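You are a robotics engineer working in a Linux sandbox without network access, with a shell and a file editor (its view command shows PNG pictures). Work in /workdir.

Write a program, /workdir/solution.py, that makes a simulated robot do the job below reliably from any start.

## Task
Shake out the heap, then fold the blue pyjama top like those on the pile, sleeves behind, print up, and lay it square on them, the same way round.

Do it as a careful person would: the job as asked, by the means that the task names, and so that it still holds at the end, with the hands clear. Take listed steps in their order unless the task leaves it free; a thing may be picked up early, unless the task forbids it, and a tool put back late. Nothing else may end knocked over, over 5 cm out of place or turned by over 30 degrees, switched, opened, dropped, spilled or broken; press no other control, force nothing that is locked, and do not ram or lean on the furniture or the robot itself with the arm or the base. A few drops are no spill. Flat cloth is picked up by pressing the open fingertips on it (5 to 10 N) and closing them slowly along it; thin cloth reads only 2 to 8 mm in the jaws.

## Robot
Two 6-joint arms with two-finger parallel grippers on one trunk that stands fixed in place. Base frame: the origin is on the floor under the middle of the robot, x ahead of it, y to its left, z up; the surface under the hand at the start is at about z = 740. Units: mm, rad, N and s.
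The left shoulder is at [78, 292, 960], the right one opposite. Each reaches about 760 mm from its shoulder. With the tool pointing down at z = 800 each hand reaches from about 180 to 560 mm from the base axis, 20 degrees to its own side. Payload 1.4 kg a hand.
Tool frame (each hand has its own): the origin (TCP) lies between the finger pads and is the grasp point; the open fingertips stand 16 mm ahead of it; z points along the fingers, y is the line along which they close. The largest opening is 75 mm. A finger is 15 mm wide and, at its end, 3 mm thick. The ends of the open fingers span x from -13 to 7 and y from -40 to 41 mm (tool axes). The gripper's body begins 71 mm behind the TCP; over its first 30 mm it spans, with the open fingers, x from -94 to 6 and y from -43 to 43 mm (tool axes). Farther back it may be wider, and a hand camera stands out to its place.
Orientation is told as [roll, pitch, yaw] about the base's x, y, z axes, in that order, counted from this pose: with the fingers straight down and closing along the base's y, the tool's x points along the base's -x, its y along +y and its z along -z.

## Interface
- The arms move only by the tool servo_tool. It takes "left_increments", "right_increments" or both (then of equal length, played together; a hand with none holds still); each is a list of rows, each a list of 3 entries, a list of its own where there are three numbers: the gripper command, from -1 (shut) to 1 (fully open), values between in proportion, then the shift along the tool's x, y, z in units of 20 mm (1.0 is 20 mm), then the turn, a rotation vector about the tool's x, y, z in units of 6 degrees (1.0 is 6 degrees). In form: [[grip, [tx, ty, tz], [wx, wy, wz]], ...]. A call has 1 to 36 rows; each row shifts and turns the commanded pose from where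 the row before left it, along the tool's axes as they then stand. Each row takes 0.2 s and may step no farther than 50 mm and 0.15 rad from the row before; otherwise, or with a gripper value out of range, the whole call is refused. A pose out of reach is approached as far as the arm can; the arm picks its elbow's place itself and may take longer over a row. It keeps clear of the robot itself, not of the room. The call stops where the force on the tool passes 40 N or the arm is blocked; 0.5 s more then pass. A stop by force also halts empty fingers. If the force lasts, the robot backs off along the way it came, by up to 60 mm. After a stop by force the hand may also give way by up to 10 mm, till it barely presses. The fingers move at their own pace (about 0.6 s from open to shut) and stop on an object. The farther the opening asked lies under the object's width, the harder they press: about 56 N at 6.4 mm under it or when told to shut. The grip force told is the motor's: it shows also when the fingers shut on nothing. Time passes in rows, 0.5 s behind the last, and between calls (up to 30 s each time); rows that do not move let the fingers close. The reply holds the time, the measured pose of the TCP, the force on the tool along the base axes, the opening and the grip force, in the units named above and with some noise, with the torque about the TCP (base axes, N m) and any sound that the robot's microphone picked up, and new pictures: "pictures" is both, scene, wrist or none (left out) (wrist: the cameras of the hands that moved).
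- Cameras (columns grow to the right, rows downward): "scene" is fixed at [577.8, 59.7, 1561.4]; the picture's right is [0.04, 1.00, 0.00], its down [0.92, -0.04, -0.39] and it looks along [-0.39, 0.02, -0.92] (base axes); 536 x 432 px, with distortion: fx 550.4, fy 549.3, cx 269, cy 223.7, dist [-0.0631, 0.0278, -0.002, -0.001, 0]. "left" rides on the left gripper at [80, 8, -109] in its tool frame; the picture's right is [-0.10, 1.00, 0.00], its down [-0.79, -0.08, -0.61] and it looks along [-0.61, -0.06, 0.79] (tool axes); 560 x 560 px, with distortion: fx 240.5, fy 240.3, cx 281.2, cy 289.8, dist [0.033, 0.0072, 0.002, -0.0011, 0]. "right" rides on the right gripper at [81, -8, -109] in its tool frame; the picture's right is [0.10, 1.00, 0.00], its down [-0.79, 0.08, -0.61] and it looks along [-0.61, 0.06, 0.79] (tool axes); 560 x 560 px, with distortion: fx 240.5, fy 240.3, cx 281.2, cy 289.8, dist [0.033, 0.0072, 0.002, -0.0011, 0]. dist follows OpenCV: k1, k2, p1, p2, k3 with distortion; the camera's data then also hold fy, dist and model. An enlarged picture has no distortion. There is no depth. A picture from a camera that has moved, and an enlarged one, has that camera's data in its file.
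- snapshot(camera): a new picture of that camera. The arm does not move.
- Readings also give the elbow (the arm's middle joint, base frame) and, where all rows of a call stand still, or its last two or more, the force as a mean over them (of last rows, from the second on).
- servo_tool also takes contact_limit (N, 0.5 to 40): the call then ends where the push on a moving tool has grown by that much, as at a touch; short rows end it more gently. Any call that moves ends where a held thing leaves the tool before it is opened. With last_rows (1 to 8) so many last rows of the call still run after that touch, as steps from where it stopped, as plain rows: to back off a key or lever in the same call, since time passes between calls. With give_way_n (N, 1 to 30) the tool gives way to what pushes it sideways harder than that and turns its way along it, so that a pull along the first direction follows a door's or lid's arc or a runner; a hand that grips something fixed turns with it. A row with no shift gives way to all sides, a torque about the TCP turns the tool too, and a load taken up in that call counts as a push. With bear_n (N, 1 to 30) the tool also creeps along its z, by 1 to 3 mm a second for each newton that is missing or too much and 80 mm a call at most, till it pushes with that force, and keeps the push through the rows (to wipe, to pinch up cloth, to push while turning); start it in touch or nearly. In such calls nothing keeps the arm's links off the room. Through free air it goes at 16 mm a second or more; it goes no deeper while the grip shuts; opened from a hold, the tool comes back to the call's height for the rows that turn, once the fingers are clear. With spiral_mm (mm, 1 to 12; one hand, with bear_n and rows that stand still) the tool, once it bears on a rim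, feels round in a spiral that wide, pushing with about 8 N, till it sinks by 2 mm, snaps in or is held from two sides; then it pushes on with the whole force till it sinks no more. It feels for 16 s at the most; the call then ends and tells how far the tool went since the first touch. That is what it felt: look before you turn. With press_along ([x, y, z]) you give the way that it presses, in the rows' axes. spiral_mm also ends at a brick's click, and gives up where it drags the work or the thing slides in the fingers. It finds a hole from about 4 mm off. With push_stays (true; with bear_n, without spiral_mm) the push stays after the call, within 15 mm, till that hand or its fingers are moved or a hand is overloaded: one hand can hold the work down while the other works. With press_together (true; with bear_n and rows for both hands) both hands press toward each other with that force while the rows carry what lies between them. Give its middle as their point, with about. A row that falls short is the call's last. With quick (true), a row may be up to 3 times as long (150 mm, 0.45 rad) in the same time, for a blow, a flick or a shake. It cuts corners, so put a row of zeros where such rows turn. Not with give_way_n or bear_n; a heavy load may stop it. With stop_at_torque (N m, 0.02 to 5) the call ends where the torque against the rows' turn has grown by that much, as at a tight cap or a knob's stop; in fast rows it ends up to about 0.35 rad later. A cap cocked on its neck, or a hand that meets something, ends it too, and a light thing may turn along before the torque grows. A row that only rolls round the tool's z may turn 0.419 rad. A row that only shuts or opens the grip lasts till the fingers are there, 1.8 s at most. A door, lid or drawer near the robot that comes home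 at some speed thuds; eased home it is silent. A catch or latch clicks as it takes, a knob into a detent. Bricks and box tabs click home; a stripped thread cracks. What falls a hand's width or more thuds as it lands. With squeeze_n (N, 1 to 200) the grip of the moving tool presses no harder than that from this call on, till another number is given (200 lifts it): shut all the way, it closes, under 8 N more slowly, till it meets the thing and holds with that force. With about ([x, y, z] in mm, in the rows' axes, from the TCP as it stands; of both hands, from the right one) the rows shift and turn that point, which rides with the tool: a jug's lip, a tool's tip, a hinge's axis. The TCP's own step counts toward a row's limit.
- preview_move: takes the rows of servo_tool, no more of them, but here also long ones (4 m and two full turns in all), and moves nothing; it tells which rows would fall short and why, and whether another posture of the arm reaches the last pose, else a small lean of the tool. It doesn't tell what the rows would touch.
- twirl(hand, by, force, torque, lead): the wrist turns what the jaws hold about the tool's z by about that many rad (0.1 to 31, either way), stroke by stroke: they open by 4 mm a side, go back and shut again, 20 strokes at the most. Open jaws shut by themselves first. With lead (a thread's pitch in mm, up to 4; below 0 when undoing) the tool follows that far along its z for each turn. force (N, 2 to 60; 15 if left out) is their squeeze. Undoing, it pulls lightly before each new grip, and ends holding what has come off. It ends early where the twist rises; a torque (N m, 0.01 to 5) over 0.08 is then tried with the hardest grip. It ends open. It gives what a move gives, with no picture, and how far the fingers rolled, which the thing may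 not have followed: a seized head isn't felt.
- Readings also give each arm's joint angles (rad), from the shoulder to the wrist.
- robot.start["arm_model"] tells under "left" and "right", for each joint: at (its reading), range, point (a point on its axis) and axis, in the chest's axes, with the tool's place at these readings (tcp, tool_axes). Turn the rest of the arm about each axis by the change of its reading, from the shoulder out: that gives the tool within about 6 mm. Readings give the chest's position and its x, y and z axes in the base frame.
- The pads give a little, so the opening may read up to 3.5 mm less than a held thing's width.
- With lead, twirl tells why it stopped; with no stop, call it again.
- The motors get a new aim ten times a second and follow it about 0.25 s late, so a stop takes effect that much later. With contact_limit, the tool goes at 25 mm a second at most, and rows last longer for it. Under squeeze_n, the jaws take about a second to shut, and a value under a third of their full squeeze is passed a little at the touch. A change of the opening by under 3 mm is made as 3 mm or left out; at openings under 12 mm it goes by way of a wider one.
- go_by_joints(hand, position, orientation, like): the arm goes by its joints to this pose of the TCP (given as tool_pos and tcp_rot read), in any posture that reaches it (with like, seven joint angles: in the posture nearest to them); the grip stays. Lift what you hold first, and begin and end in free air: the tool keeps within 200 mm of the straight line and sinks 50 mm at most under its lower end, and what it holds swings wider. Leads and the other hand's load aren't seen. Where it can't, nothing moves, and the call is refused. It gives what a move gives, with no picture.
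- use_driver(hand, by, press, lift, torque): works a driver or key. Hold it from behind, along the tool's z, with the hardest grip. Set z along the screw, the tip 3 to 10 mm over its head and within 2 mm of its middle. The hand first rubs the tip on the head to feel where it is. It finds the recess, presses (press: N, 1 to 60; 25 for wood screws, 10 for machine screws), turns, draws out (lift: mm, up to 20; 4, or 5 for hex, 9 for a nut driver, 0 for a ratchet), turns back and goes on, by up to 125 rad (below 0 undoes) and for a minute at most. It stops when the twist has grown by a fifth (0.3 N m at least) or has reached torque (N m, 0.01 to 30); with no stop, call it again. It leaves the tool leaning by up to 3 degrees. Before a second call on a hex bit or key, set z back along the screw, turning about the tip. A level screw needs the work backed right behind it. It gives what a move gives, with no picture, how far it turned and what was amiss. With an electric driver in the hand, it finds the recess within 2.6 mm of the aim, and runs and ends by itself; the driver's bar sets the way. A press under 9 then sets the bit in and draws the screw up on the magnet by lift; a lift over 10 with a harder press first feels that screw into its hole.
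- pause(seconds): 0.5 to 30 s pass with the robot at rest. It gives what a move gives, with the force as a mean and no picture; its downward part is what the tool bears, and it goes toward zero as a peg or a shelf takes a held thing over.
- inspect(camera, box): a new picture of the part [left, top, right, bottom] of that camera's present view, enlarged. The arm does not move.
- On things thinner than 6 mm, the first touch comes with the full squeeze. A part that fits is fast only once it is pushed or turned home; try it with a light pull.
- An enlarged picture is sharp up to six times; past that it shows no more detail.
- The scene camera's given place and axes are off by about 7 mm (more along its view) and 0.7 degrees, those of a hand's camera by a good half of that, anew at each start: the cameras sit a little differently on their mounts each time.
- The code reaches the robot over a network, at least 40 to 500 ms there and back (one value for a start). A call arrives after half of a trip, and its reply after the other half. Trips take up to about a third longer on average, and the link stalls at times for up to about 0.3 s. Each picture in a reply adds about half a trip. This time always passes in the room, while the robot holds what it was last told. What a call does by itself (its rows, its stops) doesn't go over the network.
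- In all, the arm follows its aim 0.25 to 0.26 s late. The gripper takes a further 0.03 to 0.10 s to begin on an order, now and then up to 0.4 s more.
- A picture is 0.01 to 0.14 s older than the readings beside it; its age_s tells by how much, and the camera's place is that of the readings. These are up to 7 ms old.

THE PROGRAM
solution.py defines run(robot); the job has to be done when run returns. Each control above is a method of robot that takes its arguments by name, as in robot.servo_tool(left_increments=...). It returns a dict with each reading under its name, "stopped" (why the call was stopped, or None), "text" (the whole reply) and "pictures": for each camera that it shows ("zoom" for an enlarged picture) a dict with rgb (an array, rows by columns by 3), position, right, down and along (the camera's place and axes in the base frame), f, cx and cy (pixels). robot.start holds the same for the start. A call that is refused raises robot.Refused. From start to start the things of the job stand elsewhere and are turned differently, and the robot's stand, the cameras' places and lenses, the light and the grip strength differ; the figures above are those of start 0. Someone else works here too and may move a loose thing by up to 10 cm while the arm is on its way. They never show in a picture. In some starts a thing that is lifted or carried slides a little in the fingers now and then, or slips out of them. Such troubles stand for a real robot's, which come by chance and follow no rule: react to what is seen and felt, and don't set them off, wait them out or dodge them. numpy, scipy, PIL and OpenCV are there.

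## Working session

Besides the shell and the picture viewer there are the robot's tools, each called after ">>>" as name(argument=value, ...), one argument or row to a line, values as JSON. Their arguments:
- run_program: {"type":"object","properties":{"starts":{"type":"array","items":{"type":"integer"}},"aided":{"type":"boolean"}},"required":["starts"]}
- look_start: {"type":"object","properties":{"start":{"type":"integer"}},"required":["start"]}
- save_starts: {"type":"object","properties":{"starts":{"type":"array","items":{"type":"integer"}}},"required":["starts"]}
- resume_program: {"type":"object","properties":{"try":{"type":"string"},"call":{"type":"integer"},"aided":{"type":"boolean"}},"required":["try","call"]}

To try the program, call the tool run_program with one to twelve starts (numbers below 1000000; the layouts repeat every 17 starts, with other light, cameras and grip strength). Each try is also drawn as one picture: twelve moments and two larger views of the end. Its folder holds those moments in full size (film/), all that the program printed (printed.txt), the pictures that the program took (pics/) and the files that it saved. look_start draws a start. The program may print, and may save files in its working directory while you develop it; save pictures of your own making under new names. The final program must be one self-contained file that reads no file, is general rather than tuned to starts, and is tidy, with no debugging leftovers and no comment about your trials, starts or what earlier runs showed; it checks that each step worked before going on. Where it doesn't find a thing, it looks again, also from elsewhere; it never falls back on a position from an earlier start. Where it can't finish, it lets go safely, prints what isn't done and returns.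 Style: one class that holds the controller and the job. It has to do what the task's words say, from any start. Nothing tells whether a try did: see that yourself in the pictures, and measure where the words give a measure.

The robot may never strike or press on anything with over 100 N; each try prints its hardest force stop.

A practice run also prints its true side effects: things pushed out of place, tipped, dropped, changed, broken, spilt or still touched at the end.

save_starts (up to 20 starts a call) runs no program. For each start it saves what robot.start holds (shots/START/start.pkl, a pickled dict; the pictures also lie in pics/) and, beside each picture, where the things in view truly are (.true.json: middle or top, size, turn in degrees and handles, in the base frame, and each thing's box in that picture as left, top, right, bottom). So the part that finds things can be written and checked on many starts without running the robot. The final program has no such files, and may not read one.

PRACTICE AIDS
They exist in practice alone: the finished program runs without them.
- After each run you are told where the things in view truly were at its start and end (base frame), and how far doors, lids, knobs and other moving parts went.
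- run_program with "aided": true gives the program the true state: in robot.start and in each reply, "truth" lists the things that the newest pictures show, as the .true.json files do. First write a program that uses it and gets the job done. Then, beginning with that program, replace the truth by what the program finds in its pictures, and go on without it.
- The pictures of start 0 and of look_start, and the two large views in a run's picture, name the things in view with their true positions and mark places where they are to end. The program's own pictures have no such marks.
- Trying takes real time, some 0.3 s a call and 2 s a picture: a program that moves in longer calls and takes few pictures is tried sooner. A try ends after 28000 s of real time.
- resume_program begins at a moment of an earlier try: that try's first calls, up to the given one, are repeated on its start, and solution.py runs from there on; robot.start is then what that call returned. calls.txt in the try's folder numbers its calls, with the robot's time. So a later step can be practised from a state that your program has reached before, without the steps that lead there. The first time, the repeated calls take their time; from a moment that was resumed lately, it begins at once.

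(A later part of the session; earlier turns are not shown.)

```bash
cd /workdir && cat dev/b_arm.py dev/c_eye.py
```

```text
class TopFolder:
    """The controller of both arms and their cameras, and the folding job."""

    def __init__(self, robot):
        self.robot = robot
        self.reply = robot.start
        self.wrist_error = {hand: np.zeros(6) for hand in HANDS}
        self.mount_error = {hand: np.zeros(3) for hand in HANDS}
        self.seat_error = {hand: np.zeros(3) for hand in HANDS}
        self.opening = {hand: float(self.reply[hand + "_finger_gap"]) for hand in HANDS}
        self.sent = {hand: self.read_pose(hand) for hand in HANDS}
        self.white = {}
        self.room_yaw = None
        self.table = None
        self.home = self.pile = self.pushes_home = None
        self.spread_at = self.halve_at = self.pile_at = None

    # ------------------------------------------------------------------ postures

    def read_pose(self, hand):
        rotation = Rotation.from_euler("xyz", self.reply[hand + "_tcp_rot"]).as_matrix() @ FINGERS_DOWN
        return np.array(self.reply[hand + "_tool_pos"], float), rotation

    def shifted(self, hand, pose, sign):
        """Turns a pose as read into the true one (sign 1), or a true one into its reading (sign -1)."""
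        joints = joints_for(hand, pose)
        return pose_for(hand, joints + sign * self.wrist_error[hand]) if joints[2] > FOREARM_BEND else pose[:2]

    def pose(self, hand):
        return self.shifted(hand, self.read_pose(hand), 1)

    def aim(self, hand):
        return self.shifted(hand, self.sent[hand], 1)

    def strains(self, poses, floor=TABLE_Z):
        """By how much poses (about mm) pass the margins kept from the joints' ends, the platform and the table.

        The second result tells how far the two arms come inside the margin between them.
        """
        own, centres = [], {}
        for hand, pose in poses.items():
            joints = joints_for(hand, pose)
            centres[hand] = spheres(hand, pose, joints)
            joints = joints - self.wrist_error[hand]
            beyond = np.abs(centres[hand][:, :2]) - PLATFORM[:2]
            clear = np.sqrt((np.maximum(beyond, 0) ** 2).sum(axis=1) + (centres[hand][:, 2] - PLATFORM[2]) ** 2)
            clear += 0.6 * np.clip(beyond.max(axis=1), -60, 0)
            own += [(0.1 - np.minimum(joints - JOINT_MIN, JOINT_MAX - joints)) * 120, PLATFORM_GAP - clear,
                    TABLE_GAP + floor - centres[hand][:, 2]]
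        mutual = 45 - sphere_gaps(centres["left"], centres["right"]).min(axis=1) if len(poses) == 2 else np.zeros(1)
        return np.maximum(np.concatenate(own), 0), np.maximum(mutual, 0)

    def arranged(self, points, wishes, guesses=None, twist=15.0, lean=25.0, level=1.0, floor=TABLE_Z, rises=(0,)):
        """Poses with the fingertips at points that fit the arms, turned as near to the wished rotations as can be.

        twist and lean tell by how many degrees they may readily differ; level, how far (sine) the closing line may
        slope. Gives the cost and the poses; the cost is infinite where they do not fit.
        """
        hands, guesses = list(points), guesses or wishes

        def poses_of(values):
            return {hand: on_tips(points[hand], from_rotvec(values[3 * index:][:3]) @ guesses[hand])
                    for index, hand in enumerate(hands)}

        def misfit(values):
            poses = poses_of(values)
            parts = [values / 1.2]
            for rise in rises:
                own, mutual = self.strains({hand: raised(pose, rise) for hand, pose in poses.items()}, floor)
                parts += [own, mutual / 8]
            for hand, (_, rotation) in poses.items():
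                turned = wrap(bearing(rotation[:, 1]) - bearing(wishes[hand][:, 1]))
                parts += [[turned / twist, rotation[2, 1] / level], (rotation - wishes[hand])[:, 2] / np.radians(lean)]
            return np.concatenate(parts)

        fit = least_squares(misfit, np.zeros(3 * len(hands)), x_scale=0.3, ftol=1e-3, xtol=1e-3, max_nfev=40)
        poses = poses_of(fit.x)
        own, mutual = self.strains(poses, floor)
        return (fit.cost if own.max() < 7 and mutual.max() < 38 else np.inf), poses

    def fitted(self, points, wishes, guesses=None, twist=15.0):
        """As arranged, but the hands turn farther from the wished rotations where nothing else fits."""
        for slack, start in ((1, guesses), (3, guesses), (3, {hand: attitude(azimuth(hand, points[hand]), 15) for hand in points})):
            cost, poses = self.arranged(points, wishes, start, twist * slack, 25 * slack)
            if np.isfinite(cost):
                return poses
        raise Unfinished("a place is out of the arms' reach")

    def eased(self, hand, pose):
        """The pose, leant and turned as far as the arm needs to fit."""
        if self.strains({hand: pose})[0].max() < 7:
            return pose
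        return self.fitted({hand: tips_of(pose) - UP * 9 * abs(pose[1][2, 0])}, {hand: pose[1]})[hand]

    # ------------------------------------------------------------------ moves

    def play(self, paths, **options):
        """Plays lists of (position, rotation, opening), one entry a row; tells whether all of it was done."""
        count = len(next(iter(paths.values())))
        if count > 36:
            return (self.play({hand: path[:count // 2] for hand, path in paths.items()}, **options)
                    and self.play({hand: path[count // 2:] for hand, path in paths.items()}, **options))
        ends, rows = {}, {}
        for hand, path in paths.items():
            position, rotation = self.sent[hand]
            rows[hand + "_increments"] = steps = []
            for entry in path:
                next_position, next_rotation = self.shifted(hand, entry, -1)
                steps.append([float(np.clip(entry[2] / 37.5 - 1, -1, 1)),
                              (rotation.T @ (next_position - position) / 20).tolist(),
                              (to_rotvec(rotation.T @ next_rotation) / np.radians(6)).tolist()])
                position, rotation = next_position, next_rotation
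            ends[hand] = position, rotation
        self.reply = self.robot.servo_tool(**rows, **options)
        done = not self.reply["stopped"] and "out of reach" not in self.reply["text"]
        for hand, path in paths.items():
            self.sent[hand] = ends[hand] if done else self.read_pose(hand)
            self.opening[hand] = path[-1][2]
        return done

    @staticmethod
    def between(hand, start, end, count, by_joints):
        shares = np.arange(1, count + 1) / count
        if by_joints:
            first, last = joints_for(hand, start), joints_for(hand, end)
            return [pose_for(hand, first + (last - first) * share) for share in shares]
        twist = to_rotvec(start[1].T @ end[1])
        return [(start[0] + (end[0] - start[0]) * share, start[1] @ from_rotvec(twist * share)) for share in shares]

    def rows_through(self, ways, step, by_joints=False, max_turn=0.135):
        """Cuts equally long lists of poses into rows that the hands can play together."""
        paths = {hand: [] for hand in ways}
        here = {hand: self.aim(hand) for hand in ways}
        for index in range(len(next(iter(ways.values())))):
            count = 1
            while True:
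                legs = {hand: self.between(hand, here[hand], ways[hand][index], count, by_joints) for hand in ways}
                need = max(max(np.linalg.norm(b[0] - a[0]) / step, np.linalg.norm(to_rotvec(a[1].T @ b[1])) / max_turn)
                           for hand, leg in legs.items() for a, b in zip([here[hand]] + leg, leg))
                if need <= 1:
                    break
                if count > 100:
                    raise Unfinished("there is no smooth way to a pose")
                count = max(count + 1, int(count * need))
            for hand, leg in legs.items():
                paths[hand] += [pose + (self.opening[hand],) for pose in leg]
                here[hand] = leg[-1]
        return paths

    def move(self, ways, step=45.0, by_joints=False, settle=0, **options):
        """Moves hands through poses ({hand: pose or list of poses}), then rests for some rows."""
        ways = {hand: [self.eased(hand, pose) for pose in (way if isinstance(way, list) else [way])]
                for hand, way in ways.items()}
        paths = self.rows_through(ways, step, by_joints, 0.4 if options.get("quick") else 0.135)
        return self.play({hand: path + path[-1:] * settle for hand, path in paths.items()}, **options)

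    def least_gap(self, paths):
        """The least free space between the arms along paths; a hand that has none stands still."""
        count = len(next(iter(paths.values())))
        return min(gap_between({hand: paths[hand][row] if hand in paths else self.aim(hand) for hand in HANDS})
                   for row in range(count))

    def travel(self, poses, **options):
        """Moves free hands to poses by their joints: together, or one after the other where that is safer."""
        ways = {hand: [self.eased(hand, pose)] for hand, pose in poses.items()}
        if len(poses) == 2:
            plans = [ways] + [{hand: (way if hand == first else [self.aim(hand)]) + way for hand, way in ways.items()}
                              for first in HANDS]
            ways = max(plans, key=lambda plan: min(self.least_gap(self.rows_through(plan, 45, True)), 45) // 5)
        return self.move(ways, by_joints=True, settle=1, **options)

    def jaws(self, hands, opening):
        return self.play({hand: [self.aim(hand) + (opening,)] for hand in hands})

    def holds(self, hand):
        return self.opening[hand] == 0 and 0.7 < self.reply[hand + "_finger_gap"] < 20

    def park(self, hand):
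        self.travel({hand: radial_pose(hand, 230, 0, 1090, 25)})

    # --------------------------------------------------------------- cameras

    def view_of(self, camera, picture):
        """A picture with its lens and, for a hand's camera, the joints and the camera's seat on the tool."""
        left, _, right = np.linalg.svd(np.array([picture["right"], picture["down"], picture["along"]], float).T)
        view = dict(camera=camera, rgb=self.balanced(camera, picture["rgb"]), position=np.array(picture["position"], float),
                    rotation=left @ right, dist=np.array(picture.get("dist", np.zeros(5)), float),
                    lens=np.array([[picture["f"], 0, picture["cx"]],
                                   [0, picture.get("fy", picture["f"]), picture["cy"]], [0, 0, 1]], float))
        if camera in HANDS:
            position, rotation = self.read_pose(camera)
            view["joints"] = joints_for(camera, (position, rotation))
            view["seat"] = rotation.T @ (view["position"] - position), rotation.T @ view["rotation"]
        view["lines"] = self.find_lines(view)
        return view

    def balanced(self, camera, rgb):
        """The picture with the pale surroundings of that camera's first picture as grey of value 1."""
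        rgb = rgb.astype(np.float32)
        if camera not in self.white:
            value = rgb.mean(axis=2)
            self.white[camera] = np.median(rgb[value > np.percentile(value, 75)], axis=0)
        return rgb / self.white[camera]

    @staticmethod
    def rays(view, pixels):
        """Unit rays through pixels, in the camera's axes."""
        flat = cv2.undistortPoints(np.asarray(pixels, float).reshape(-1, 1, 2), view["lens"], view["dist"])
        rays = np.c_[flat.reshape(-1, 2), np.ones(len(flat))]
        return rays / np.linalg.norm(rays, axis=1)[:, None]

    @staticmethod
    def project(view, points):
        """Pixels at which points appear; far outside the picture for points that the lens doesn't cover."""
        local = (points - view["position"]) @ view["rotation"]
        depth = np.maximum(local[..., 2], 1e-3)
        x, y = local[..., 0] / depth, local[..., 1] / depth
        covered = x * x + y * y < 3.5
        x, y = np.where(covered, x, 2.0), np.where(covered, y, 2.0)
        k1, k2, p1, p2, k3 = view["dist"]
        r2 = x * x + y * y
        gain = 1 + r2 * (k1 + r2 * (k2 + r2 * k3))
        u = view["lens"][0, 0] * (x * gain + 2 * p1 * x * y + p2 * (r2 + 2 * x * x)) + view["lens"][0, 2]
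        v = view["lens"][1, 1] * (y * gain + p1 * (r2 + 2 * y * y) + 2 * p2 * x * y) + view["lens"][1, 2]
        return np.where(covered, u, -99).astype(np.float32), np.where(covered, v, -99).astype(np.float32)

    def find_lines(self, view):
        """Straight edges of the room: the rays to their two ends and their lengths in pixels."""
        rgb = cv2.GaussianBlur(view["rgb"], (0, 0), 0.8)
        grey = rgb.mean(axis=2)
        white = np.percentile(grey, 99)
        stretched = np.clip((grey / white - 0.25) * 340, 0, 255).astype(np.uint8)
        found = cv2.createLineSegmentDetector(0, 0.8, 0.6, 0.6).detect(stretched)[0]
        ends = np.zeros((0, 2, 2)) if found is None else found.reshape(-1, 2, 2)
        other = (rgb.max(axis=2) < 0.3 * white) | (rgb[..., 2] > 1.3 * rgb[..., 0])
        other = cv2.dilate(other.astype(np.uint8), np.ones((9, 9)))
        along = ends[:, :1] + (ends[:, 1:] - ends[:, :1]) * np.linspace(0, 1, 7)[:, None]
        on_other = ndimage.map_coordinates(other, [along[..., 1], along[..., 0]], order=0, mode="nearest")
        length = np.linalg.norm(ends[:, 0] - ends[:, 1], axis=1)
        keep = (length > 18) & (on_other.mean(axis=1) < 0.5)
        if not keep.any():
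            return np.zeros((0, 3)), np.zeros((0, 3)), np.zeros(0)
        return self.rays(view, ends[keep, 0]), self.rays(view, ends[keep, 1]), length[keep]

    @staticmethod
    def line_planes(view):
        """Normals of the planes through the camera and each line, and how far (rad) each may be off."""
        first, second, length = view["lines"]
        normals = np.cross(first, second)
        return normals / np.linalg.norm(normals, axis=1)[:, None], 0.002 + 0.35 / length

    def line_score(self, view, rotations, blur):
        """How well the lines run along the room's axes under each camera-to-room rotation."""
        normals, error = self.line_planes(view)
        off = np.abs(np.einsum("mij,nj->mni", rotations, normals)).min(axis=2)
        return (np.sqrt(view["lines"][2]) * np.exp(-0.5 * (off / np.hypot(error, blur)) ** 2)).sum(axis=1)

    def align(self, view, guess, leeway, blurs):
        """Refines a camera-to-room rotation on the lines; gives it with its information matrix."""
        normals, error = self.line_planes(view)
        rotation = guess
        for blur in blurs:
            turned = normals @ rotation.T
            axis = np.abs(turned).argmin(axis=1)
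            off, spread = turned[np.arange(len(turned)), axis], np.hypot(error, blur)
            weight = 1 / spread ** 2 / (1 + (off / spread / 2) ** 2) ** 2
            slope = np.cross(turned, np.eye(3)[axis])
            information = slope.T @ (slope * weight[:, None]) + np.eye(3) / leeway ** 2
            pull = slope.T @ (weight * off) + to_rotvec(rotation @ guess.T) / leeway ** 2
            rotation = from_rotvec(-np.linalg.solve(information, pull)) @ rotation
        return rotation, information

    def camera_pose(self, view, wrist_error, mount_error):
        position, rotation = pose_for(view["camera"], view["joints"] + wrist_error)
        seat = view["seat"][0] + self.seat_error[view["camera"]]
        return position + rotation @ seat, rotation @ from_rotvec(mount_error) @ view["seat"][1]

    def seat_camera(self, hand, views):
        """Finds where a camera truly sits on its hand from where the open fingertips show in its views."""
        views = [view for view in views if view["camera"] == hand]
        grey = np.max([cv2.GaussianBlur(view["rgb"].mean(axis=2), (0, 0), 0.6) for view in views], axis=0)
        seat, rotation = views[0]["seat"]
        on_tool = dict(views[0], position=seat, rotation=from_rotvec(self.mount_error[hand]) @ rotation)
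        tips = []
        for side in (-1, 1):
            grid = Frame((0, side * OPEN_TIP[1]), 0, (-35, 30), (-18, 18), 0.25)
            patch = cv2.remap(grey, *self.project(on_tool, grid.points(OPEN_TIP[2])), cv2.INTER_LINEAR)
            finger = grid.cells(patch <= (np.percentile(patch, 3) + np.percentile(patch, 80)) / 2)
            tips.append(at_height(grid.xy(*finger[finger[:, 0] > finger[:, 0].max() - 2].mean(axis=0)), OPEN_TIP[2]))
        scale = 2 * OPEN_TIP[1] / np.linalg.norm(tips[1] - tips[0])
        error = OPEN_TIP * (1, 0, 1) - scale * (np.mean(tips, axis=0) - seat) - seat
        if np.linalg.norm(error) < 20:
            self.seat_error[hand] = error

    def calibrate(self, views):
        """Finds the room's yaw and the offsets of the wrist joints from the room's straight lines."""
        views = [view for view in views if view["camera"] in HANDS and len(view["lines"][2]) > 10]
        span = np.radians(np.arange(-7.5, 7.6, 1.5))
        leans = from_rotvec(np.stack(np.meshgrid(span, span, [0.0]), -1).reshape(-1, 3))
        yaws = np.arange(-45, 45, 1.5)
        tries = np.array([turn(2, -yaw) for yaw in yaws])[:, None] @ leans
        scores = [self.line_score(view, tries.reshape(-1, 3, 3) @ view["rotation"], 0.012).reshape(len(yaws), -1)
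                  for view in views]
        yaw = yaws[np.argmax(ndimage.gaussian_filter1d(sum(score.max(axis=1) for score in scores), 1, mode="wrap"))]
        tries = (np.array([turn(2, -yaw - step) for step in np.arange(-6, 6.1, 1.5)])[:, None] @ leans).reshape(-1, 3, 3)
        measured = []
        for view in views:
            guesses = tries @ view["rotation"]
            best = np.argsort(-self.line_score(view, guesses, 0.012))[:6]
            fits = [self.align(view, guess, 0.07, (0.02, 0.012, 0.008, 0.004, 0.002, 0, 0)) for guess in guesses[best]]
            rotation, information = max(fits, key=lambda fit: self.line_score(view, fit[0][None], 0.002)[0])
            spread = np.linalg.inv(information) + np.eye(3) * np.radians(0.25) ** 2
            measured.append((view, rotation, np.linalg.cholesky(np.linalg.inv(spread)).T))

        def unpack(values, hand):
            own = values[1 + 6 * HANDS.index(hand):][:6]
            return np.r_[0, 0, 0, own[:3]], own[3:]

        def misfit(values):
            parts = [values[1:] / np.radians([3, 3, 3, 0.4, 0.4, 0.4] * 2)]
            for view, rotation, weight in measured:
                modelled = turn(2, -values[0]) @ self.camera_pose(view, *unpack(values, view["camera"]))[1]
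                off = weight @ to_rotvec(rotation @ modelled.T)
                parts.append(off / (1 + off @ off / 9) ** 0.4)
            return np.concatenate(parts)

        fit = least_squares(misfit, np.r_[yaw, np.zeros(12)], x_scale=np.r_[1, np.full(12, 0.02)])
        self.room_yaw = fit.x[0]
        for hand in HANDS:
            self.wrist_error[hand], self.mount_error[hand] = unpack(fit.x, hand)
            self.seat_camera(hand, views)

    def locate(self, view):
        """Gives a view its true place and axes."""
        to_room = turn(2, -self.room_yaw)
        if view["camera"] in HANDS:
            hand = view["camera"]
            _, rotation = self.camera_pose(view, self.wrist_error[hand], self.mount_error[hand])
            refined = to_room.T @ self.align(view, to_room @ rotation, 0.007, (0.015, 0.008, 0.004, 0.002, 0))[0]
            sag = to_rotvec(refined @ rotation.T)[:2] @ unit(np.degrees(view["joints"][0]) + 90)
            wrist_error = self.wrist_error[hand] + [0, 0, 0, sag, 0, 0]
            view["position"] = self.camera_pose(view, wrist_error, self.mount_error[hand])[0]
            view["rotation"] = refined
        return view
```

```bash
cd /workdir && cat dev/d_map.py dev/e_hand.py
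```

```text
    @staticmethod
    def colours(view):
        """Masks of a picture, by name: the blue top, the pile, its top garment, the print's moon and the robot's parts."""
        def filled(mask):
            return ndimage.binary_fill_holes(cv2.morphologyEx(mask.astype(np.uint8), cv2.MORPH_CLOSE, np.ones((3, 3))))

        if "masks" not in view:
            rgb = cv2.GaussianBlur(view["rgb"], (0, 0), 0.7)
            red, green, blue = rgb.transpose(2, 0, 1)
            ground = (blue > 1.45 * red + 0.015) & (blue > 1.15 * green)
            coloured = rgb.max(axis=2) > 1.5 * rgb.min(axis=2) + 0.03
            top, moon = filled(ground), (red > 1.4 * blue + 0.02) & (green > 0.75 * red) & (green < red)
            dark = ~top & ~coloured & (rgb.max(axis=2) < 0.4)
            dark = cv2.dilate(cv2.morphologyEx(dark.astype(np.uint8), cv2.MORPH_OPEN, np.ones((4, 4))), np.ones((7, 7))) > 0
            enclosed = cv2.morphologyEx((ground | dark).astype(np.uint8), cv2.MORPH_CLOSE, np.ones((21, 21))) > 0
            view["masks"] = dict(top=top, pile=filled(coloured | ground), upper=filled(red > 1.9 * blue + 0.02) & ~top, moon=moon,
                                 print=moon | enclosed & (red > 0.75 * blue) & ~dark, clear=~dark)
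        return view["masks"]

    def on_grid(self, view, grid, z, *names):
        """Which cells of a grid at height z a view shows, and which of them lie in the named masks."""
        masks, (u, v) = self.colours(view), self.project(view, grid.points(z))
        return [cv2.remap(masks["clear"].astype(np.uint8), u, v, cv2.INTER_NEAREST) > 0] + [
            cv2.remap(masks[name].astype(np.float32), u, v, cv2.INTER_LINEAR, borderMode=cv2.BORDER_REPLICATE) > 0.5
            for name in names]

    def outline_shift(self, view, outline, point, spread):
        """How far an outline lies off near a point in a close view, and how well it then fits."""
        grid, mask, z, _ = outline
        patch = Frame(point, 0, *[(-2 * spread, 2 * spread)] * 2, 1.0)
        seen, blue = self.on_grid(view, patch, z, "top")
        wider = Frame(point, 0, *[(-2 * spread - 24, 2 * spread + 24)] * 2, 1.0)
        cells = (grid.st(wider.points(z)) - (grid.s[0], grid.t[0])) / grid.cell
        known = ndimage.map_coordinates(mask.astype(np.float32), cells.transpose(2, 0, 1), order=1)
        weight = seen * np.exp(-np.add.outer(patch.s ** 2, patch.t ** 2) / (2 * spread ** 2))
        if weight.sum() < 300:
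            return np.zeros(2), 1.0
        match = cv2.matchTemplate(2 * known - 1, (weight * (2 * blue - 1) / weight.sum()).astype(np.float32), cv2.TM_CCORR)
        shifts = np.stack(np.meshgrid(*[np.arange(24, -25, -1.0)] * 2, indexing="ij"), axis=-1)
        best = np.unravel_index(np.argmax(match - 3.3e-3 / spread * (shifts ** 2).sum(axis=2)), match.shape)
        return shifts[best], float(match[best])

    def patches(self, views, grid, heights, name):
        """The patches of a grid that lie in a mask at each height and in each view that shows them, largest first."""
        inside, outside = np.zeros(grid.shape, bool), np.zeros(grid.shape, bool)
        for view, z in itertools.product(views, heights):
            seen, within = self.on_grid(view, grid, z, name)
            inside |= seen & within
            outside |= seen & ~within
        labels = ndimage.label(ndimage.binary_opening(inside & ~outside))[0]
        order = np.argsort(-np.bincount(labels.ravel())[1:])[:6]
        return [ndimage.binary_fill_holes(labels == index + 1) for index in order]

    def silhouette(self, views, grid, z):
        """The cells of a grid at height z that the blue top covers."""
        return (self.patches(views, grid, [z], "top") + [np.zeros(grid.shape, bool)])[0]

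    def match(self, view, name, heights, pattern, guess, shift, twist):
        """How well a pattern fits a mask at all of some heights near a guessed frame, and the frame where it fits best."""
        half = len(pattern) // 2
        grid = guess.grid(*[(-shift - 2 * half, shift + 2 * half + 1)] * 2)
        seen, inside = np.all([self.on_grid(view, grid, z, name) for z in heights], axis=0)
        picture = cv2.GaussianBlur((seen * (2.0 * inside - 1)).astype(np.float32), (0, 0), 0.8)
        turned = (cv2.warpAffine(pattern, cv2.getRotationMatrix2D((half, half), angle, 1), pattern.shape)
                  for angle in range(-twist, twist + 1, 2))
        fits = np.array([cv2.matchTemplate(picture, weights, cv2.TM_CCORR) for weights in turned])
        peak = np.maximum(fits - fits.max() + 0.06, 0)
        labels = ndimage.label(peak)[0]
        angle, s, t = ndimage.center_of_mass(peak * (labels == labels.flat[fits.argmax()]))
        return fits.max(), guess.moved(grid.cell * s - shift, grid.cell * t - shift, 2 * angle - twist)

    def print_frame(self, view, guess, z, shift=120, twist=30):
        """The garment's frame near a guess, from its print at height z, or None if the view doesn't show enough of it."""
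        score, frame = self.match(view, "print", [z], print_pattern(), guess.moved(*MOON), shift, twist)
        return frame.moved(*-MOON) if score > 0.2 else None

    def pictures_from(self, poses):
        self.travel(poses, pictures="wrist")
        return [self.locate(self.view_of(hand, self.reply["pictures"][hand])) for hand in poses]

    def look(self, centre, back=260.0, height=1110.0):
        """The views of both hands' cameras from where they overlook a place."""
        radii = {hand: np.clip(np.linalg.norm(centre - ARM_BASE[hand][:2]) - back, 200, 420) for hand in HANDS}
        return self.pictures_from({hand: radial_pose(hand, radii[hand], azimuth(hand, centre), height, 27) for hand in HANDS})

    def look_down(self, centre, hand="right", height=1120.0):
        """The view of one hand's camera from as nearly above a place as its arm gets."""
        radius, outward = np.linalg.norm(centre - ARM_BASE[hand][:2]), azimuth(hand, centre)
        for back in range(20, 600, 20):
            rotation = attitude(outward, np.degrees(np.arctan2(back, height - PILE_Z)) - 14)
            pose = at_height(centre - back * unit(outward), height) - rotation @ CAMERA, rotation
            if back > radius - 250 or self.strains({hand: pose})[0].max() < 4:
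                return self.pictures_from({hand: pose})[0]
        raise Unfinished("a place is too far away to be seen")


    # ---------------------------------------------------------------- grasps

    def grasps_at(self, points, closings, twist=15.0, tilt=5.0, floor=TABLE_Z):
        """Poses with level fingertips at points that close about along bearings (None: any), or None."""
        choices = []
        for hand, point in points.items():
            outward = azimuth(hand, point)
            off = 0.0 if closings[hand] is None else wrap(closings[hand] - 90 - outward, 180)
            offs = [off] + ([off - np.sign(off) * 180] if abs(off) > 60 else [])
            choices.append([(attitude(outward + off, tilt), attitude(outward + off / 2, 20)) for off in offs])
        options = [self.arranged(points, *({hand: own[part] for hand, own in zip(points, choice)} for part in (0, 1)),
                                 twist=twist, level=0.04, floor=floor, rises=(0, 50))
                   for choice in itertools.product(*choices)]
        cost, poses = min(options, key=lambda option: option[0])
        return poses if np.isfinite(cost) else None

    def ways_through(self, stations, turned=0.0, heading=None, twist=15.0):
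        """Poses through stations ({hand: fingertip point}, tilt) for hands that turn their load by so many degrees.

        The fingers lean toward the heading, or away from the arm's base.
        """
        last = {hand: self.aim(hand)[1] for hand in stations[0][0]}
        closings = {hand: bearing(rotation[:, 1]) + turned for hand, rotation in last.items()}
        ways = {hand: [] for hand in last}
        for points, tilt in stations:
            toward = {hand: azimuth(hand, point) if heading is None else heading for hand, point in points.items()}
            wishes = {hand: attitude(toward[hand], tilt, closings[hand] - 90 - toward[hand]) for hand in points}
            for hand, pose in self.fitted(points, wishes, last, twist).items():
                ways[hand].append(pose)
                last[hand] = pose[1]
        return ways

    def close_view(self, hand):
        view = self.view_of(hand, self.reply["pictures"][hand])
        view["position"], view["rotation"] = self.camera_pose(view, self.wrist_error[hand], self.mount_error[hand])
        return view

    def corrections(self, grasps, outline, spread, mark):
        """From hands above their grasps: by how much each has to shift to meet the outline, and the print, as planned."""
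        shifts = {}
        for hand in grasps:
            view, point = self.close_view(hand), tips_of(grasps[hand])
            shift, match = self.outline_shift(view, outline, point, spread)
            if match < 0.55:
                raise Setback("the top no longer lies as it was seen")
            slant = (point - view["position"])[:2] / (view["position"][2] - point[2])
            shifts[hand] = shift - slant * (slant @ shift) / (slant @ slant + 0.5) if match > 0.8 else np.zeros(2)
            seen = mark and self.print_frame(view, mark[0], mark[1], 30, 10)
            if seen:
                along, moved = unit(mark[2]), seen.xy(*MOON) - mark[0].xy(*MOON)
                shifts[hand] += along * np.clip(along @ (moved - shifts[hand]), -25, 25)
                self.note("mark", moved, round(wrap(seen.heading - mark[0].heading), 1))
            self.note("shift", hand, shift, shifts[hand], round(match, 2))
        return shifts

    def press_and_close(self, grasps, opening, force):
        """Lowers the open fingertips on cloth, presses, and closes them along it."""
        if not self.move({hand: (position + at_height(-16 * rotation[:2, 2], 22), rotation)
                          for hand, (position, rotation) in grasps.items()}, step=30, settle=2):
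            return
        paths = {}
        for hand in grasps:
            position, rotation = self.aim(hand)
            aim = position + at_height(0.7 * np.clip(position - self.pose(hand)[0], -12, 12), -22)
            paths[hand] = [(aim - UP * sink, rotation, opening) for sink in (-4, 6, 12, 12)]
        if not self.play(paths):
            return
        for hand in grasps:
            position, rotation = self.aim(hand)
            give = np.sum((position - ARM_BASE[hand])[:2] ** 2) / ARM_STIFFNESS
            aim = at_height(position, self.pose(hand)[0][2] - np.clip(force * give, 9, 30))
            paths[hand] = [(aim, rotation, opening * share) for share in (1, 1, 0)]
        self.play(paths)

    def pinch(self, grasps, outline, opening, hover=70.0, force=7.0, spread=22, mark=None):
        """Pinches up cloth with each hand, after a close look at it; a hand that misses tries again, wider and harder.

        mark is the garment's frame, the print's height and the bearing along which the print places the hands.
        """
        if grasps is None:
            raise Setback("the top cannot be reached as it lies")
        missing = grasps
        for attempt in range(3):
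            for hand in missing:
                self.opening[hand] = opening + 8 * attempt
            if self.travel({hand: raised(pose, hover) for hand, pose in missing.items()}, pictures="wrist"):
                if attempt == 0:
                    shifts = self.corrections(grasps, outline, spread, mark)
                    missing = {hand: (pose[0] + at_height(shifts[hand], 0), pose[1]) for hand, pose in grasps.items()}
                self.press_and_close(missing, opening + 8 * attempt, force + 1.5 * attempt)
            missing = {hand: pose for hand, pose in missing.items() if not self.holds(hand)}
            if not missing:
                return
            self.note("missed", list(missing))
            self.jaws(missing, opening)
        raise Setback("a pinch finds no cloth")

    def carry(self, ways, **options):
        """Moves hands that hold cloth, and checks that they still do."""
        done = self.move(ways, **options)
        if not all(self.holds(hand) for hand in ways):
            raise Setback("the cloth slipped out of a hand")
        if not done:
            raise Setback("an arm was stopped")

    def hands_apart(self):
        return np.linalg.norm(np.subtract(*(tips_of(self.pose(hand)) for hand in HANDS))[:2])

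    def let_go(self, hands=HANDS, opening=26.0, rise=70.0):
        self.jaws(hands, opening)
        self.move(self.ways_through([({hand: tips_of(self.aim(hand)) + UP * rise for hand in hands}, 10)], twist=40))

    def shake(self, stroke, times):
        aims = {hand: self.aim(hand) for hand in HANDS}
        self.play({hand: [(position - UP * share * stroke, rotation, 0.0) for share in [1, 0] * times]
                   for hand, (position, rotation) in aims.items()}, quick=True)

    @staticmethod
    def abreast(frame, stations, width, floor=TABLE_Z):
        """Stations of both hands side by side, from (s, height over the floor, tilt) in a frame."""
        return [({hand: at_height(frame.xy(s, side * width / 2), floor + height) for hand, side in zip(HANDS, (1, -1))}, tilt)
                for s, height, tilt in stations]

    def pair(self, frame, stations, width, toe_in, spins=(0, 0)):
        """Poses of both hands abreast that lean along a frame's heading, turned toward each other by toe_in."""
        return {hand: [self.eased(hand, on_tips(points[hand], attitude(frame.heading - side * toe_in, tilt, spin)))
                       for points, tilt in self.abreast(frame, stations, width)]
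                for hand, side, spin in zip(HANDS, (1, -1), spins)}
```

```bash
cd /workdir && cat dev/f_room.py dev/g_pile.py
```

```text
    # ------------------------------------------------------------------ room

    def survey(self):
        """Calibrates the cameras, and finds the heap, the pile and the table; gives the heap's outline."""
        views = [self.view_of(hand, self.reply["pictures"][hand]) for hand in HANDS]
        for left, right in SURVEY:
            self.travel({"left": radial_pose("left", *left), "right": radial_pose("right", *right)}, pictures="wrist")
            views += [self.view_of(hand, self.reply["pictures"][hand]) for hand in HANDS]
        self.calibrate(views)
        views = [self.locate(view) for view in views]
        self.home = self.pile = self.see_pile(Frame(next(self.search(views, "upper", PILE_Z, ["right"])), 0))
        outline = self.find_top(views[2:])
        self.find_table(views, np.array([self.home.origin, self.cells_of(outline).mean(axis=0)]))
        return outline

    def search(self, views, name, z, hands):
        """Gives the middles of a mask's patches within reach of hands: first those in views, then looking round."""
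        grid = Frame((0, 0), 0, (-400, 900), (-1150, 1000), 5.0)
        near = np.any([np.linalg.norm(grid.points(z) - ARM_BASE[hand], axis=2) < 850 for hand in hands], axis=0)
        for left, right in ((0, -95), (45, -50), (-30, 0), (None, None)):
            for patch in self.patches(views, grid, [z], name):
                if 6000 < patch.sum() * grid.cell ** 2 < 160000 and near[patch].mean() > 0.7:
                    yield grid.cells(patch).mean(axis=0)
            if left is not None:
                views = self.pictures_from({"left": radial_pose("left", 240, left, 1130, 18),
                                            "right": radial_pose("right", 240, right, 1130, 12)})
        raise Unfinished("the %s is not to be seen" % ("blue top" if name == "top" else "pile"))

    def find_top(self, views, z=TABLE_Z + 4):
        """The outline of the blue top; looks again until the views show all of it."""
        for back in (260, 340, 180):
            grid = Frame(next(self.search(views, "top", z, HANDS)), 0)
            mask = self.silhouette(views, grid, z)
            seen = np.any([self.on_grid(view, grid, z)[0] for view in views], axis=0)
            if mask.any() and seen[ndimage.binary_dilation(mask, iterations=3)].mean() > 0.995:
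                break
            views = self.look(grid.origin, back)
        return Outline(grid, mask, z, views)

    @staticmethod
    def cells_of(outline):
        return outline.grid.xy(*outline.grid.cells(outline.mask).T)

    def pile_in(self, view, frame, covered):
        """The pile's frame (toward the collars) near a guessed one, or None if a view doesn't show enough of it."""
        name, heights, half = (("pile", (TABLE_Z + 10, PILE_Z + 18), (110, 92)) if covered else
                               ("upper", (PILE_Z - 12, PILE_Z - 2), (104, 85)))
        for shift, twist in ((120, 44 if covered else 90), (20, 16)):
            score, frame = self.match(view, name, heights, box_pattern(half), frame, shift, twist)
        grid = frame.grid((-100, 100), (-80, 80))
        moon = grid.cells(self.on_grid(view, grid, heights[1], "moon")[1])
        self.note("pile score", round(float(score), 2), len(moon))
        if score < 0.55 or len(moon) < 100:
            return None
        frame = frame.moved(0, 0, 180 * (moon[:, 0].mean() > 0))
        return Frame(frame.origin, wrap(frame.heading))

    def see_pile(self, guess, covered=False, hand="right"):
        """The pile's frame, seen from above; looks again, and then round the table, if it isn't near a guess."""
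        view = self.look_down(guess.origin, hand)
        others = self.search([view], "top" if covered else "upper", PILE_Z, [hand])
        while not (found := self.pile_in(view, guess, covered)):
            guess = Frame(next(others), guess.heading)
            view = self.look_down(guess.origin, hand)
        return found

    def find_table(self, views, things):
        """Finds the table's edges as the nearest sharp lines along the room's axes beyond things that lie on it."""
        ends = []
        for view in views:
            rays = np.stack(view["lines"][:2], axis=1) @ view["rotation"].T
            rays = rays[(rays[..., 2] < -0.2).all(axis=1) & (view["lines"][2] > 30)]
            points = view["position"] - rays / rays[..., 2:] * (view["position"][2] - TABLE_Z)
            shares = np.linspace(0.1, 0.9, 9)[:, None]
            u, v = self.project(view, points[:, :1] * shares + points[:, 1:] * (1 - shares))
            step = cv2.morphologyEx(cv2.GaussianBlur(view["rgb"].mean(axis=2), (0, 0), 1), cv2.MORPH_GRADIENT, np.ones((5, 5)))
            ends.append(points[np.median(ndimage.map_coordinates(step, [v, u], order=1), axis=1) > 0.05, :, :2])
        ends = np.concatenate(ends)
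        ends = ends[np.linalg.norm(ends[:, :, None] - things, axis=3).max(axis=1).min(axis=1) > 260]
        self.table = []
        for heading in self.room_yaw + np.arange(4) * 90:
            outward, along = Frame((0, 0), heading).st(ends).transpose(2, 1, 0)
            inside = Frame((0, 0), heading).st(things)
            keep = (np.ptp(outward, axis=0) < 0.05 * np.ptp(along, axis=0)) & (outward[0] > inside[:, 0].max() + 90)
            lengths = np.ptp(np.clip(along, inside[:, 1].min() - 130, inside[:, 1].max() + 130), axis=0)[keep]
            offsets = outward.mean(axis=0)[keep]
            edges = offsets[(np.abs(offsets[:, None] - offsets) < 12) @ lengths > 250]
            self.table.append((unit(heading), np.median(edges[edges < edges.min() + 20]) if len(edges) else inside[:, 0].max() + 150))

    def on_table(self, xy):
        """How far points lie inside the table's edges."""
        return np.min([edge - xy @ outward for outward, edge in self.table], axis=0)

    def off_walls(self, xy):
        """How far points lie from the table's edges that face away from the robot; a wall may stand there."""
        return np.min([edge - xy @ outward for outward, edge in self.table if edge > 0], axis=0)

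    @staticmethod
    def off_pile(xy, origin, heading):
        """How far points lie outside a pile at a place."""
        along, across = ((np.abs(((xy - origin) * unit(heading + turned)).sum(axis=-1))) for turned in (0, 90))
        return np.maximum(along - PILE_HALF[0], across - PILE_HALF[1])

    def places(self, usual, cloth, reaches, avoid=None):
        """Places near the usual one (x, y, heading) for a step, best first: costs, origins, headings and cloth points.

        The cloth points (s, t) are to lie on the table and off the pile to avoid. reaches gives, for each hand, points
        (s, t) with the farthest they may be from its base and the nearest they may be to the platform.
        """
        x, y, twist = np.mgrid[-150:211:15, -390:391:15, -30:31:5].reshape(3, -1)
        origins = np.c_[x, y] + usual[:2]
        headings = usual[2] + twist + np.mean([azimuth(hand, origins) - azimuth(hand, usual[:2]) for hand in HANDS], axis=0)

        def placed(points):
            points = np.array(points, float)[:, None]
            return origins + points[..., :1] * unit(headings) + points[..., 1:2] * unit(headings + 90)

        cloth = placed(cloth)
        excess = [(10 - self.on_table(cloth)) / 15]
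        if avoid:
            excess.append((40 - self.off_pile(cloth, avoid.origin, avoid.heading)) / 10)
        for hand, points in reaches.items():
            farthest, nearest = np.array(points).T[2:, :, None]
            excess += [(np.linalg.norm(placed(points) - ARM_BASE[hand][:2], axis=2) - farthest) / 8,
                       (nearest - off_platform(placed(points))) / 6]
        costs = (np.hypot(x, y) / 100) ** 2 + (twist / 12) ** 2 + (np.maximum(np.concatenate(excess), 0) ** 2).sum(axis=0)
        best = np.arange(0, len(costs), 13) + costs.reshape(-1, 13).argmin(axis=1)
        best = best[np.argsort(costs[best])[:400]]
        return costs[best], origins[best], headings[best], cloth[:, best]

    def plan_layout(self):
        """Chooses where the top is spread, where it is folded in half, and where the pile takes it."""
        def both_sides(points):
            return [(s, side * t) for s, t in points for side in (1, -1)]

        reaches = {hand: [(s - 500, side * t, farthest, nearest) for s, t, farthest, nearest in
                          [(660, 250, 720, 0), (345, 250, 650, 45), (620, 135, 640, 0), (715, 135, 750, 0), (312, 135, 650, 45)]]
                   for hand, side in zip(HANDS, (1, -1))}
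        _, origins, headings, _ = self.places((500, -10, 0), both_sides([(-190, 155), (-110, 215), (70, 200), (200, 55)]),
                                              reaches, self.home)
        self.spread_at = Frame(origins[0], headings[0]).moved(-500, 0)
        start = HALF_LAY[0][0] - 114
        reaches = {"left": [(-104, 140, 640, 45), (start, 140, 740, 0), (-92, -94, 610, 80)],
                   "right": [(-104, -140, 640, 60), (start, -140, 740, 0), (58, -94, 610, 80)]}
        cloth = both_sides([(-114, 160), (-50, 190), (10, 200), (60, 160), (90, 110), (114, 55), (114, 0), (-114, 80)])
        costs, origins, headings, cloth = self.places((530, 126, -55), cloth, reaches, self.home)
        reaches = {"left": [(-80, -90, 650, 75), (-80, 103, 740, 0)], "right": [(75, -90, 640, 75), (0, 0, 570, 110)]}
        pile_costs, piles, pile_headings, _ = self.places((480, -210, -60), both_sides([PILE_HALF, -PILE_HALF]), reaches)
        pile_costs = pile_costs + 0.7 * self.push_costs((480, -210, -60))(np.c_[piles, pile_headings][None])[0]
        clear = self.off_pile(cloth[:, :, None], piles, pile_headings).min(axis=0)
        costs = costs[:, None] + pile_costs + (np.maximum(45 - clear, 0) / 6) ** 2
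        half, pile = np.unravel_index(costs.argmin(), costs.shape)
        self.halve_at = Frame(origins[half], headings[half]).moved(-114, 0)
        self.pile_at = Frame(piles[pile], pile_headings[pile])

    # ------------------------------------------------------------------ pile

    def draw_pile(self, pile, goal):
        """Presses the right hand's open fingertips on the pile and slides it round the arm's base toward a frame."""
        base = ARM_BASE["right"][:2]
        first, last = pile.origin - base, goal.origin - base
        swing = wrap(bearing(last) - bearing(first))
        grip = pile.st(pile.origin - np.clip(np.linalg.norm(first) - 520, 0, 85) * unit(bearing(first)))
        twist = swing + np.clip(wrap(goal.heading - pile.heading - swing), -125, 125) * (0.6 if np.linalg.norm(first) > 650 else 1)
        way = []
        for share in np.linspace(0, 1, int(np.linalg.norm(last - first) / 70 + abs(twist) / 40) + 2):
            radius = np.linalg.norm(first) * (1 - share) + np.linalg.norm(last) * share
            radius += max(370 - radius, 0) * np.sin(np.pi * share)
            frame = Frame(base + radius * unit(bearing(first) + swing * share), pile.heading + twist * share)
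            heading = bearing(first) + (swing - twist) * (0.1 if np.linalg.norm(first) > 650 else 0.3) + twist * share
            cost, poses = self.arranged({"right": at_height(frame.xy(*grip), PILE_Z)}, {"right": attitude(heading, 0)},
                                        {"right": way[-1][1] if way else attitude(heading, 20)}, twist=3, level=0.02)
            if np.isinf(cost):
                break
            way.append(poses["right"])
        if len(way) < 2:
            raise Unfinished("the pile is out of reach")
        self.opening["right"] = 75.0
        if not self.travel({"right": raised(way[0], 50)}):
            return
        self.move({"right": raised(way[0], 5)}, step=25, settle=1)
        lag = np.clip(self.pose("right")[0][2] - way[0][0][2] - 5, -8, 8)
        self.move({"right": raised(way[0], -36 - lag)}, step=15, settle=1)
        start, sunk = self.pose("right")[0], self.aim("right")[0][2] - way[0][0][2]
        if self.move({"right": [raised(pose, sunk) for pose in way[1:]]}, step=22, settle=1):
            short = (way[-1][0] - way[0][0]) - (self.pose("right")[0] - start)
            self.move({"right": (self.aim("right")[0] + at_height(short, 0), way[-1][1])}, step=22, settle=1)
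        position, rotation = self.pose("right")
        self.move({"right": [(at_height(position, self.aim("right")[0][2]), rotation), (position + UP * 70, rotation)]}, step=30)

    def fetch_pile(self):
        """Slides the pile to where both hands reach it."""
        self.park("left")
        self.home = self.pile = self.see_pile(self.pile)
        for _ in range(5):
            if np.linalg.norm(self.pile.origin - self.pile_at.origin) < 40 and abs(wrap(self.pile.heading - self.pile_at.heading)) < 21:
                return
            self.draw_pile(self.pile, self.pile_at)
            self.pile = self.see_pile(self.pile_at)
        raise Unfinished("the pile does not come within reach of both hands")

    def pushes(self, states, kinds):
        """For piles (x, y, heading) and pushes on a side (offsets along it, slants, lengths): the piles after them,
        the fingertips' first and last places, the mean bearings into the side, and what they cost each hand.
        """
        side, offset, slant, length = (part.ravel() for part in np.meshgrid(np.arange(4), *kinds))
        normal = states[0, 2] + 90 * side
        depth, half = PILE_HALF[side % 2] + 2, PILE_HALF[1 - side % 2]
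        along, turned = offset * half, np.zeros(len(side))
        first = states[:, None, :2] - depth[:, None] * unit(normal) + along[:, None] * unit(normal + 90)
        last = first + length[:, None] * unit(normal + slant)
        # The pile swings out ahead of the fingertips against the table's friction, and they slip a little along its side.
        for _ in range(12):
            inward, sideways = unit(slant - turned).T * length / 12
            swing = -(along * inward + depth * sideways * PUSH_GRIP) / (PILE_GYRATION ** 2 + along ** 2 + depth ** 2 * PUSH_GRIP)
            along, turned = along + (1 - PUSH_GRIP) * (sideways + swing * depth), turned + np.degrees(swing)
        middle = last + depth[:, None] * unit(normal + turned) - along[:, None] * unit(normal + turned + 90)
        fits = (np.abs(slant - turned) < 36) & (np.abs(turned) < 42) & (np.abs(along) < 0.8 * half)
        fits = fits & (self.on_table(middle) > np.minimum(75, self.on_table(states[:, None, :2]) + 1))
        fits = {hand: fits.copy() for hand in HANDS}
        for hand, point in itertools.product(HANDS, (first - 40 * unit(normal), last)):
            radial = point - ARM_BASE[hand][:2]
            radius = np.linalg.norm(radial, axis=2)
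            outward = (radial * unit(normal)).sum(axis=2) / radius
            fits[hand] &= (radius < np.minimum(588 + 135 * outward, 650)) & (radius > 220 + 30 * outward)
            fits[hand] &= (off_platform(point - 30 * unit(normal)) > 12) & (self.on_table(point) > 10)
            for back in (0, 120):
                fits[hand] &= self.off_walls(point - back * unit(normal) + 45 * radial / radius[..., None]) > 55
        efforts = {hand: np.where(fits[hand], PUSH_EFFORT[hand], np.float32("inf")) for hand in HANDS}
        return np.dstack([middle, states[:, 2:] + turned]), first, last, normal + turned / 2, efforts

    def misplacement(self, states):
        """How bad it is to leave piles (x, y, heading) as they lie, in pushes."""
        off = np.linalg.norm(states[..., :2] - self.home.origin, axis=-1)
        return np.minimum((off / 14) ** 2 + (wrap(states[..., 2] - self.home.heading) / 8) ** 2, 60)

    def push_costs(self, near):
        """A function that tells for piles (x, y, heading) near one about how many pushes it takes to bring them home."""
        home = np.array([*self.home.origin, self.home.heading])
        here = np.array([*near[:2], home[2] + wrap(near[2] - home[2])])
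        cell, border = np.array([20.0, 20.0, 7.5]), np.array([8, 8, 5])
        low = np.floor(np.minimum(here - home, 0) / cell) - border
        shape = (np.ceil(np.maximum(here - home, 0) / cell) + border - low + 1).astype(int)
        states = home + (np.moveaxis(np.indices(shape), 0, -1) + low) * cell

        def indices(states):
            return np.moveaxis(np.dstack([states[..., :2] - home[:2], wrap(states[..., 2] - home[2])]) / cell - low, -1, 0)

        targets = []
        for layer in states.transpose(2, 0, 1, 3):
            outcomes, *_, efforts = self.pushes(layer.reshape(-1, 3), ([-0.65, -0.35, 0, 0.35, 0.65], [-18, 0, 18], [40, 90, 160]))
            cells = np.ravel_multi_index(indices(outcomes).round().astype(int), shape, mode="clip").astype(np.int32)
            targets.append((cells, np.minimum(*efforts.values())))
        staying = costs = self.misplacement(states)
        for _ in range(12):
            likely = ndimage.gaussian_filter(costs, (0.55, 0.55, 0.75), mode="constant", cval=60.0)
            moving = np.stack([(effort + likely.ravel()[cells]).min(axis=1) for cells, effort in targets], axis=1)
            costs = np.minimum(staying, moving.reshape(shape))
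        return lambda states: np.minimum(self.misplacement(states) + 0.5,
                                         ndimage.map_coordinates(likely, indices(states), order=1, cval=60.0))

    def push_way(self, hand, first, last, normal):
        """Poses for a push with the shut fingers, whose front stands nearly upright, or None."""
        poses, count = [], int(np.linalg.norm(last - first) / 32) + 2
        spin = azimuth(hand, first) - normal
        for point in [first - 40 * unit(normal), first - 20 * unit(normal), *np.linspace(first, last, count)]:
            wish = attitude(normal, PUSH_LEAN + (FINGER_SLANTS @ unit(spin)).max(), spin)
            cost, found = self.arranged({hand: at_height(point, PUSH_Z)}, {hand: wish},
                                        {hand: poses[-1][1] if poses else wish}, twist=30, lean=8, rises=(0,) if poses else (0, 90))
            pose = found[hand]
            edges = np.c_[np.tan(np.radians(FINGER_SLANTS)), np.ones(4)] @ pose[1].T
            centres = spheres(hand, pose, joints_for(hand, pose))[:, :2]
            if (np.isinf(cost) or (edges[:, :2] @ unit(normal) / edges[:, 2]).max() > 0.06
                    or (self.off_walls(centres) - SPHERE_RADIUS).min() < -12):
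                return None
            poses.append(pose)
            spin = bearing(pose[1][:, 1]) - 90 - normal
        return poses

    def push_pile(self, hand, way):
        """Moves the shut fingertips along a way just over the table, each joint led by what its friction holds back."""
        if hand == "left":
            self.park("right")
        self.opening[hand] = 0.0
        above = raised(way[0], 90)
        done = self.travel({hand: above})
        lead, lag, before, heights = np.zeros(6), np.zeros(3), joints_for(hand, above), []
        for pose in [raised(way[0], 8)] + way[1:] + way[-1:]:
            joints = joints_for(hand, pose)
            lead = np.clip(lead + 6 * (joints - before), -JOINT_LAG, JOINT_LAG)
            position, rotation = pose_for(hand, joints + lead - JOINT_SAG)
            done = done and self.play(self.rows_through({hand: [(position - lag, rotation)]}, PUSH_STEP))
            off = self.pose(hand)[0] - pose[0]
            lag, before = np.clip(lag + off * (0.4, 0.4, 0.7 if off[2] < 0 else PUSH_GAIN), -14, (14, 14, 8)), joints
            heights.append(round(off[2]))
        self.note("heights", heights)
        self.last_push = [tips_of(way[0]), tips_of(way[2]), tips_of(way[-1]), tips_of(self.pose(hand)), way[-1][1]]
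        position, rotation = self.pose(hand)
        self.move({hand: [(position + (way[0][0] - way[2][0]) * 0.6 + UP * rise, rotation) for rise in (15, 100)]}, step=30)
        self.opening[hand] = 75.0
        if hand == "left":
            self.park("left")

    def next_push(self, pile, futile):
        """The best push for the pile, as a hand, its way and the frame that it leads to; None if none is worth it.

        futile lists the places where pushes began that led nowhere.
        """
        state = np.array([[*pile.origin, pile.heading]])
        staying = self.misplacement(state)[0]
        outcomes, firsts, lasts, normals, efforts = self.pushes(
            state, (np.linspace(-0.65, 0.65, 11), np.linspace(-20, 20, 9), [20, 30] * int(staying < 15) + [40, 60, 90, 125, 160]))
        fresh = np.all([np.linalg.norm(firsts[0] - point, axis=1) > 45 for point in futile], axis=0)
        values, choices = np.where(fresh, self.pushes_home(outcomes)[0], np.inf), []
        for hand in HANDS:
            own = values + efforts[hand][0]
            best = own.reshape(44, -1).argmin(axis=1) + np.arange(0, len(own), len(own) // 44)
            choices += [(own[index], hand, index) for index in best if own[index] < staying]
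        for _, hand, index in sorted(choices):
            if way := self.push_way(hand, firsts[0, index], lasts[0, index], normals[index]):
                return hand, way, Frame(outcomes[0, index], outcomes[0, index, 2])
        return None

    def return_pile(self, covered):
        """Pushes the pile back to where it lay."""
        self.park("left")
        self.pushes_home = self.push_costs([*self.pile.origin, self.pile.heading])
        self.pile, futile = self.see_pile(self.pile, covered), []
        for _ in range(20):
            self.note("pile at", self.pile.origin, round(self.pile.heading), "off", self.home.st(self.pile.origin), round(wrap(self.pile.heading - self.home.heading)))
            push = self.next_push(self.pile, futile)
            if push is None:
                break
            hand, way, expected = push
            self.note("push to", hand, expected.origin, round(expected.heading))
            self.push_pile(hand, way)
            before, self.pile = self.pile, self.see_pile(expected, covered)
            moved = np.linalg.norm(self.pile.origin - before.origin) + 2 * abs(wrap(self.pile.heading - before.heading))
            futile = futile + [tips_of(way[2])[:2]] if moved < 12 else []
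        off, turned = np.linalg.norm(self.pile.origin - self.home.origin), abs(wrap(self.pile.heading - self.home.heading))
        if off > 40 or turned > 24:
            raise Unfinished("the pile is %d mm and %d degrees from where it lay" % (off, turned))
```

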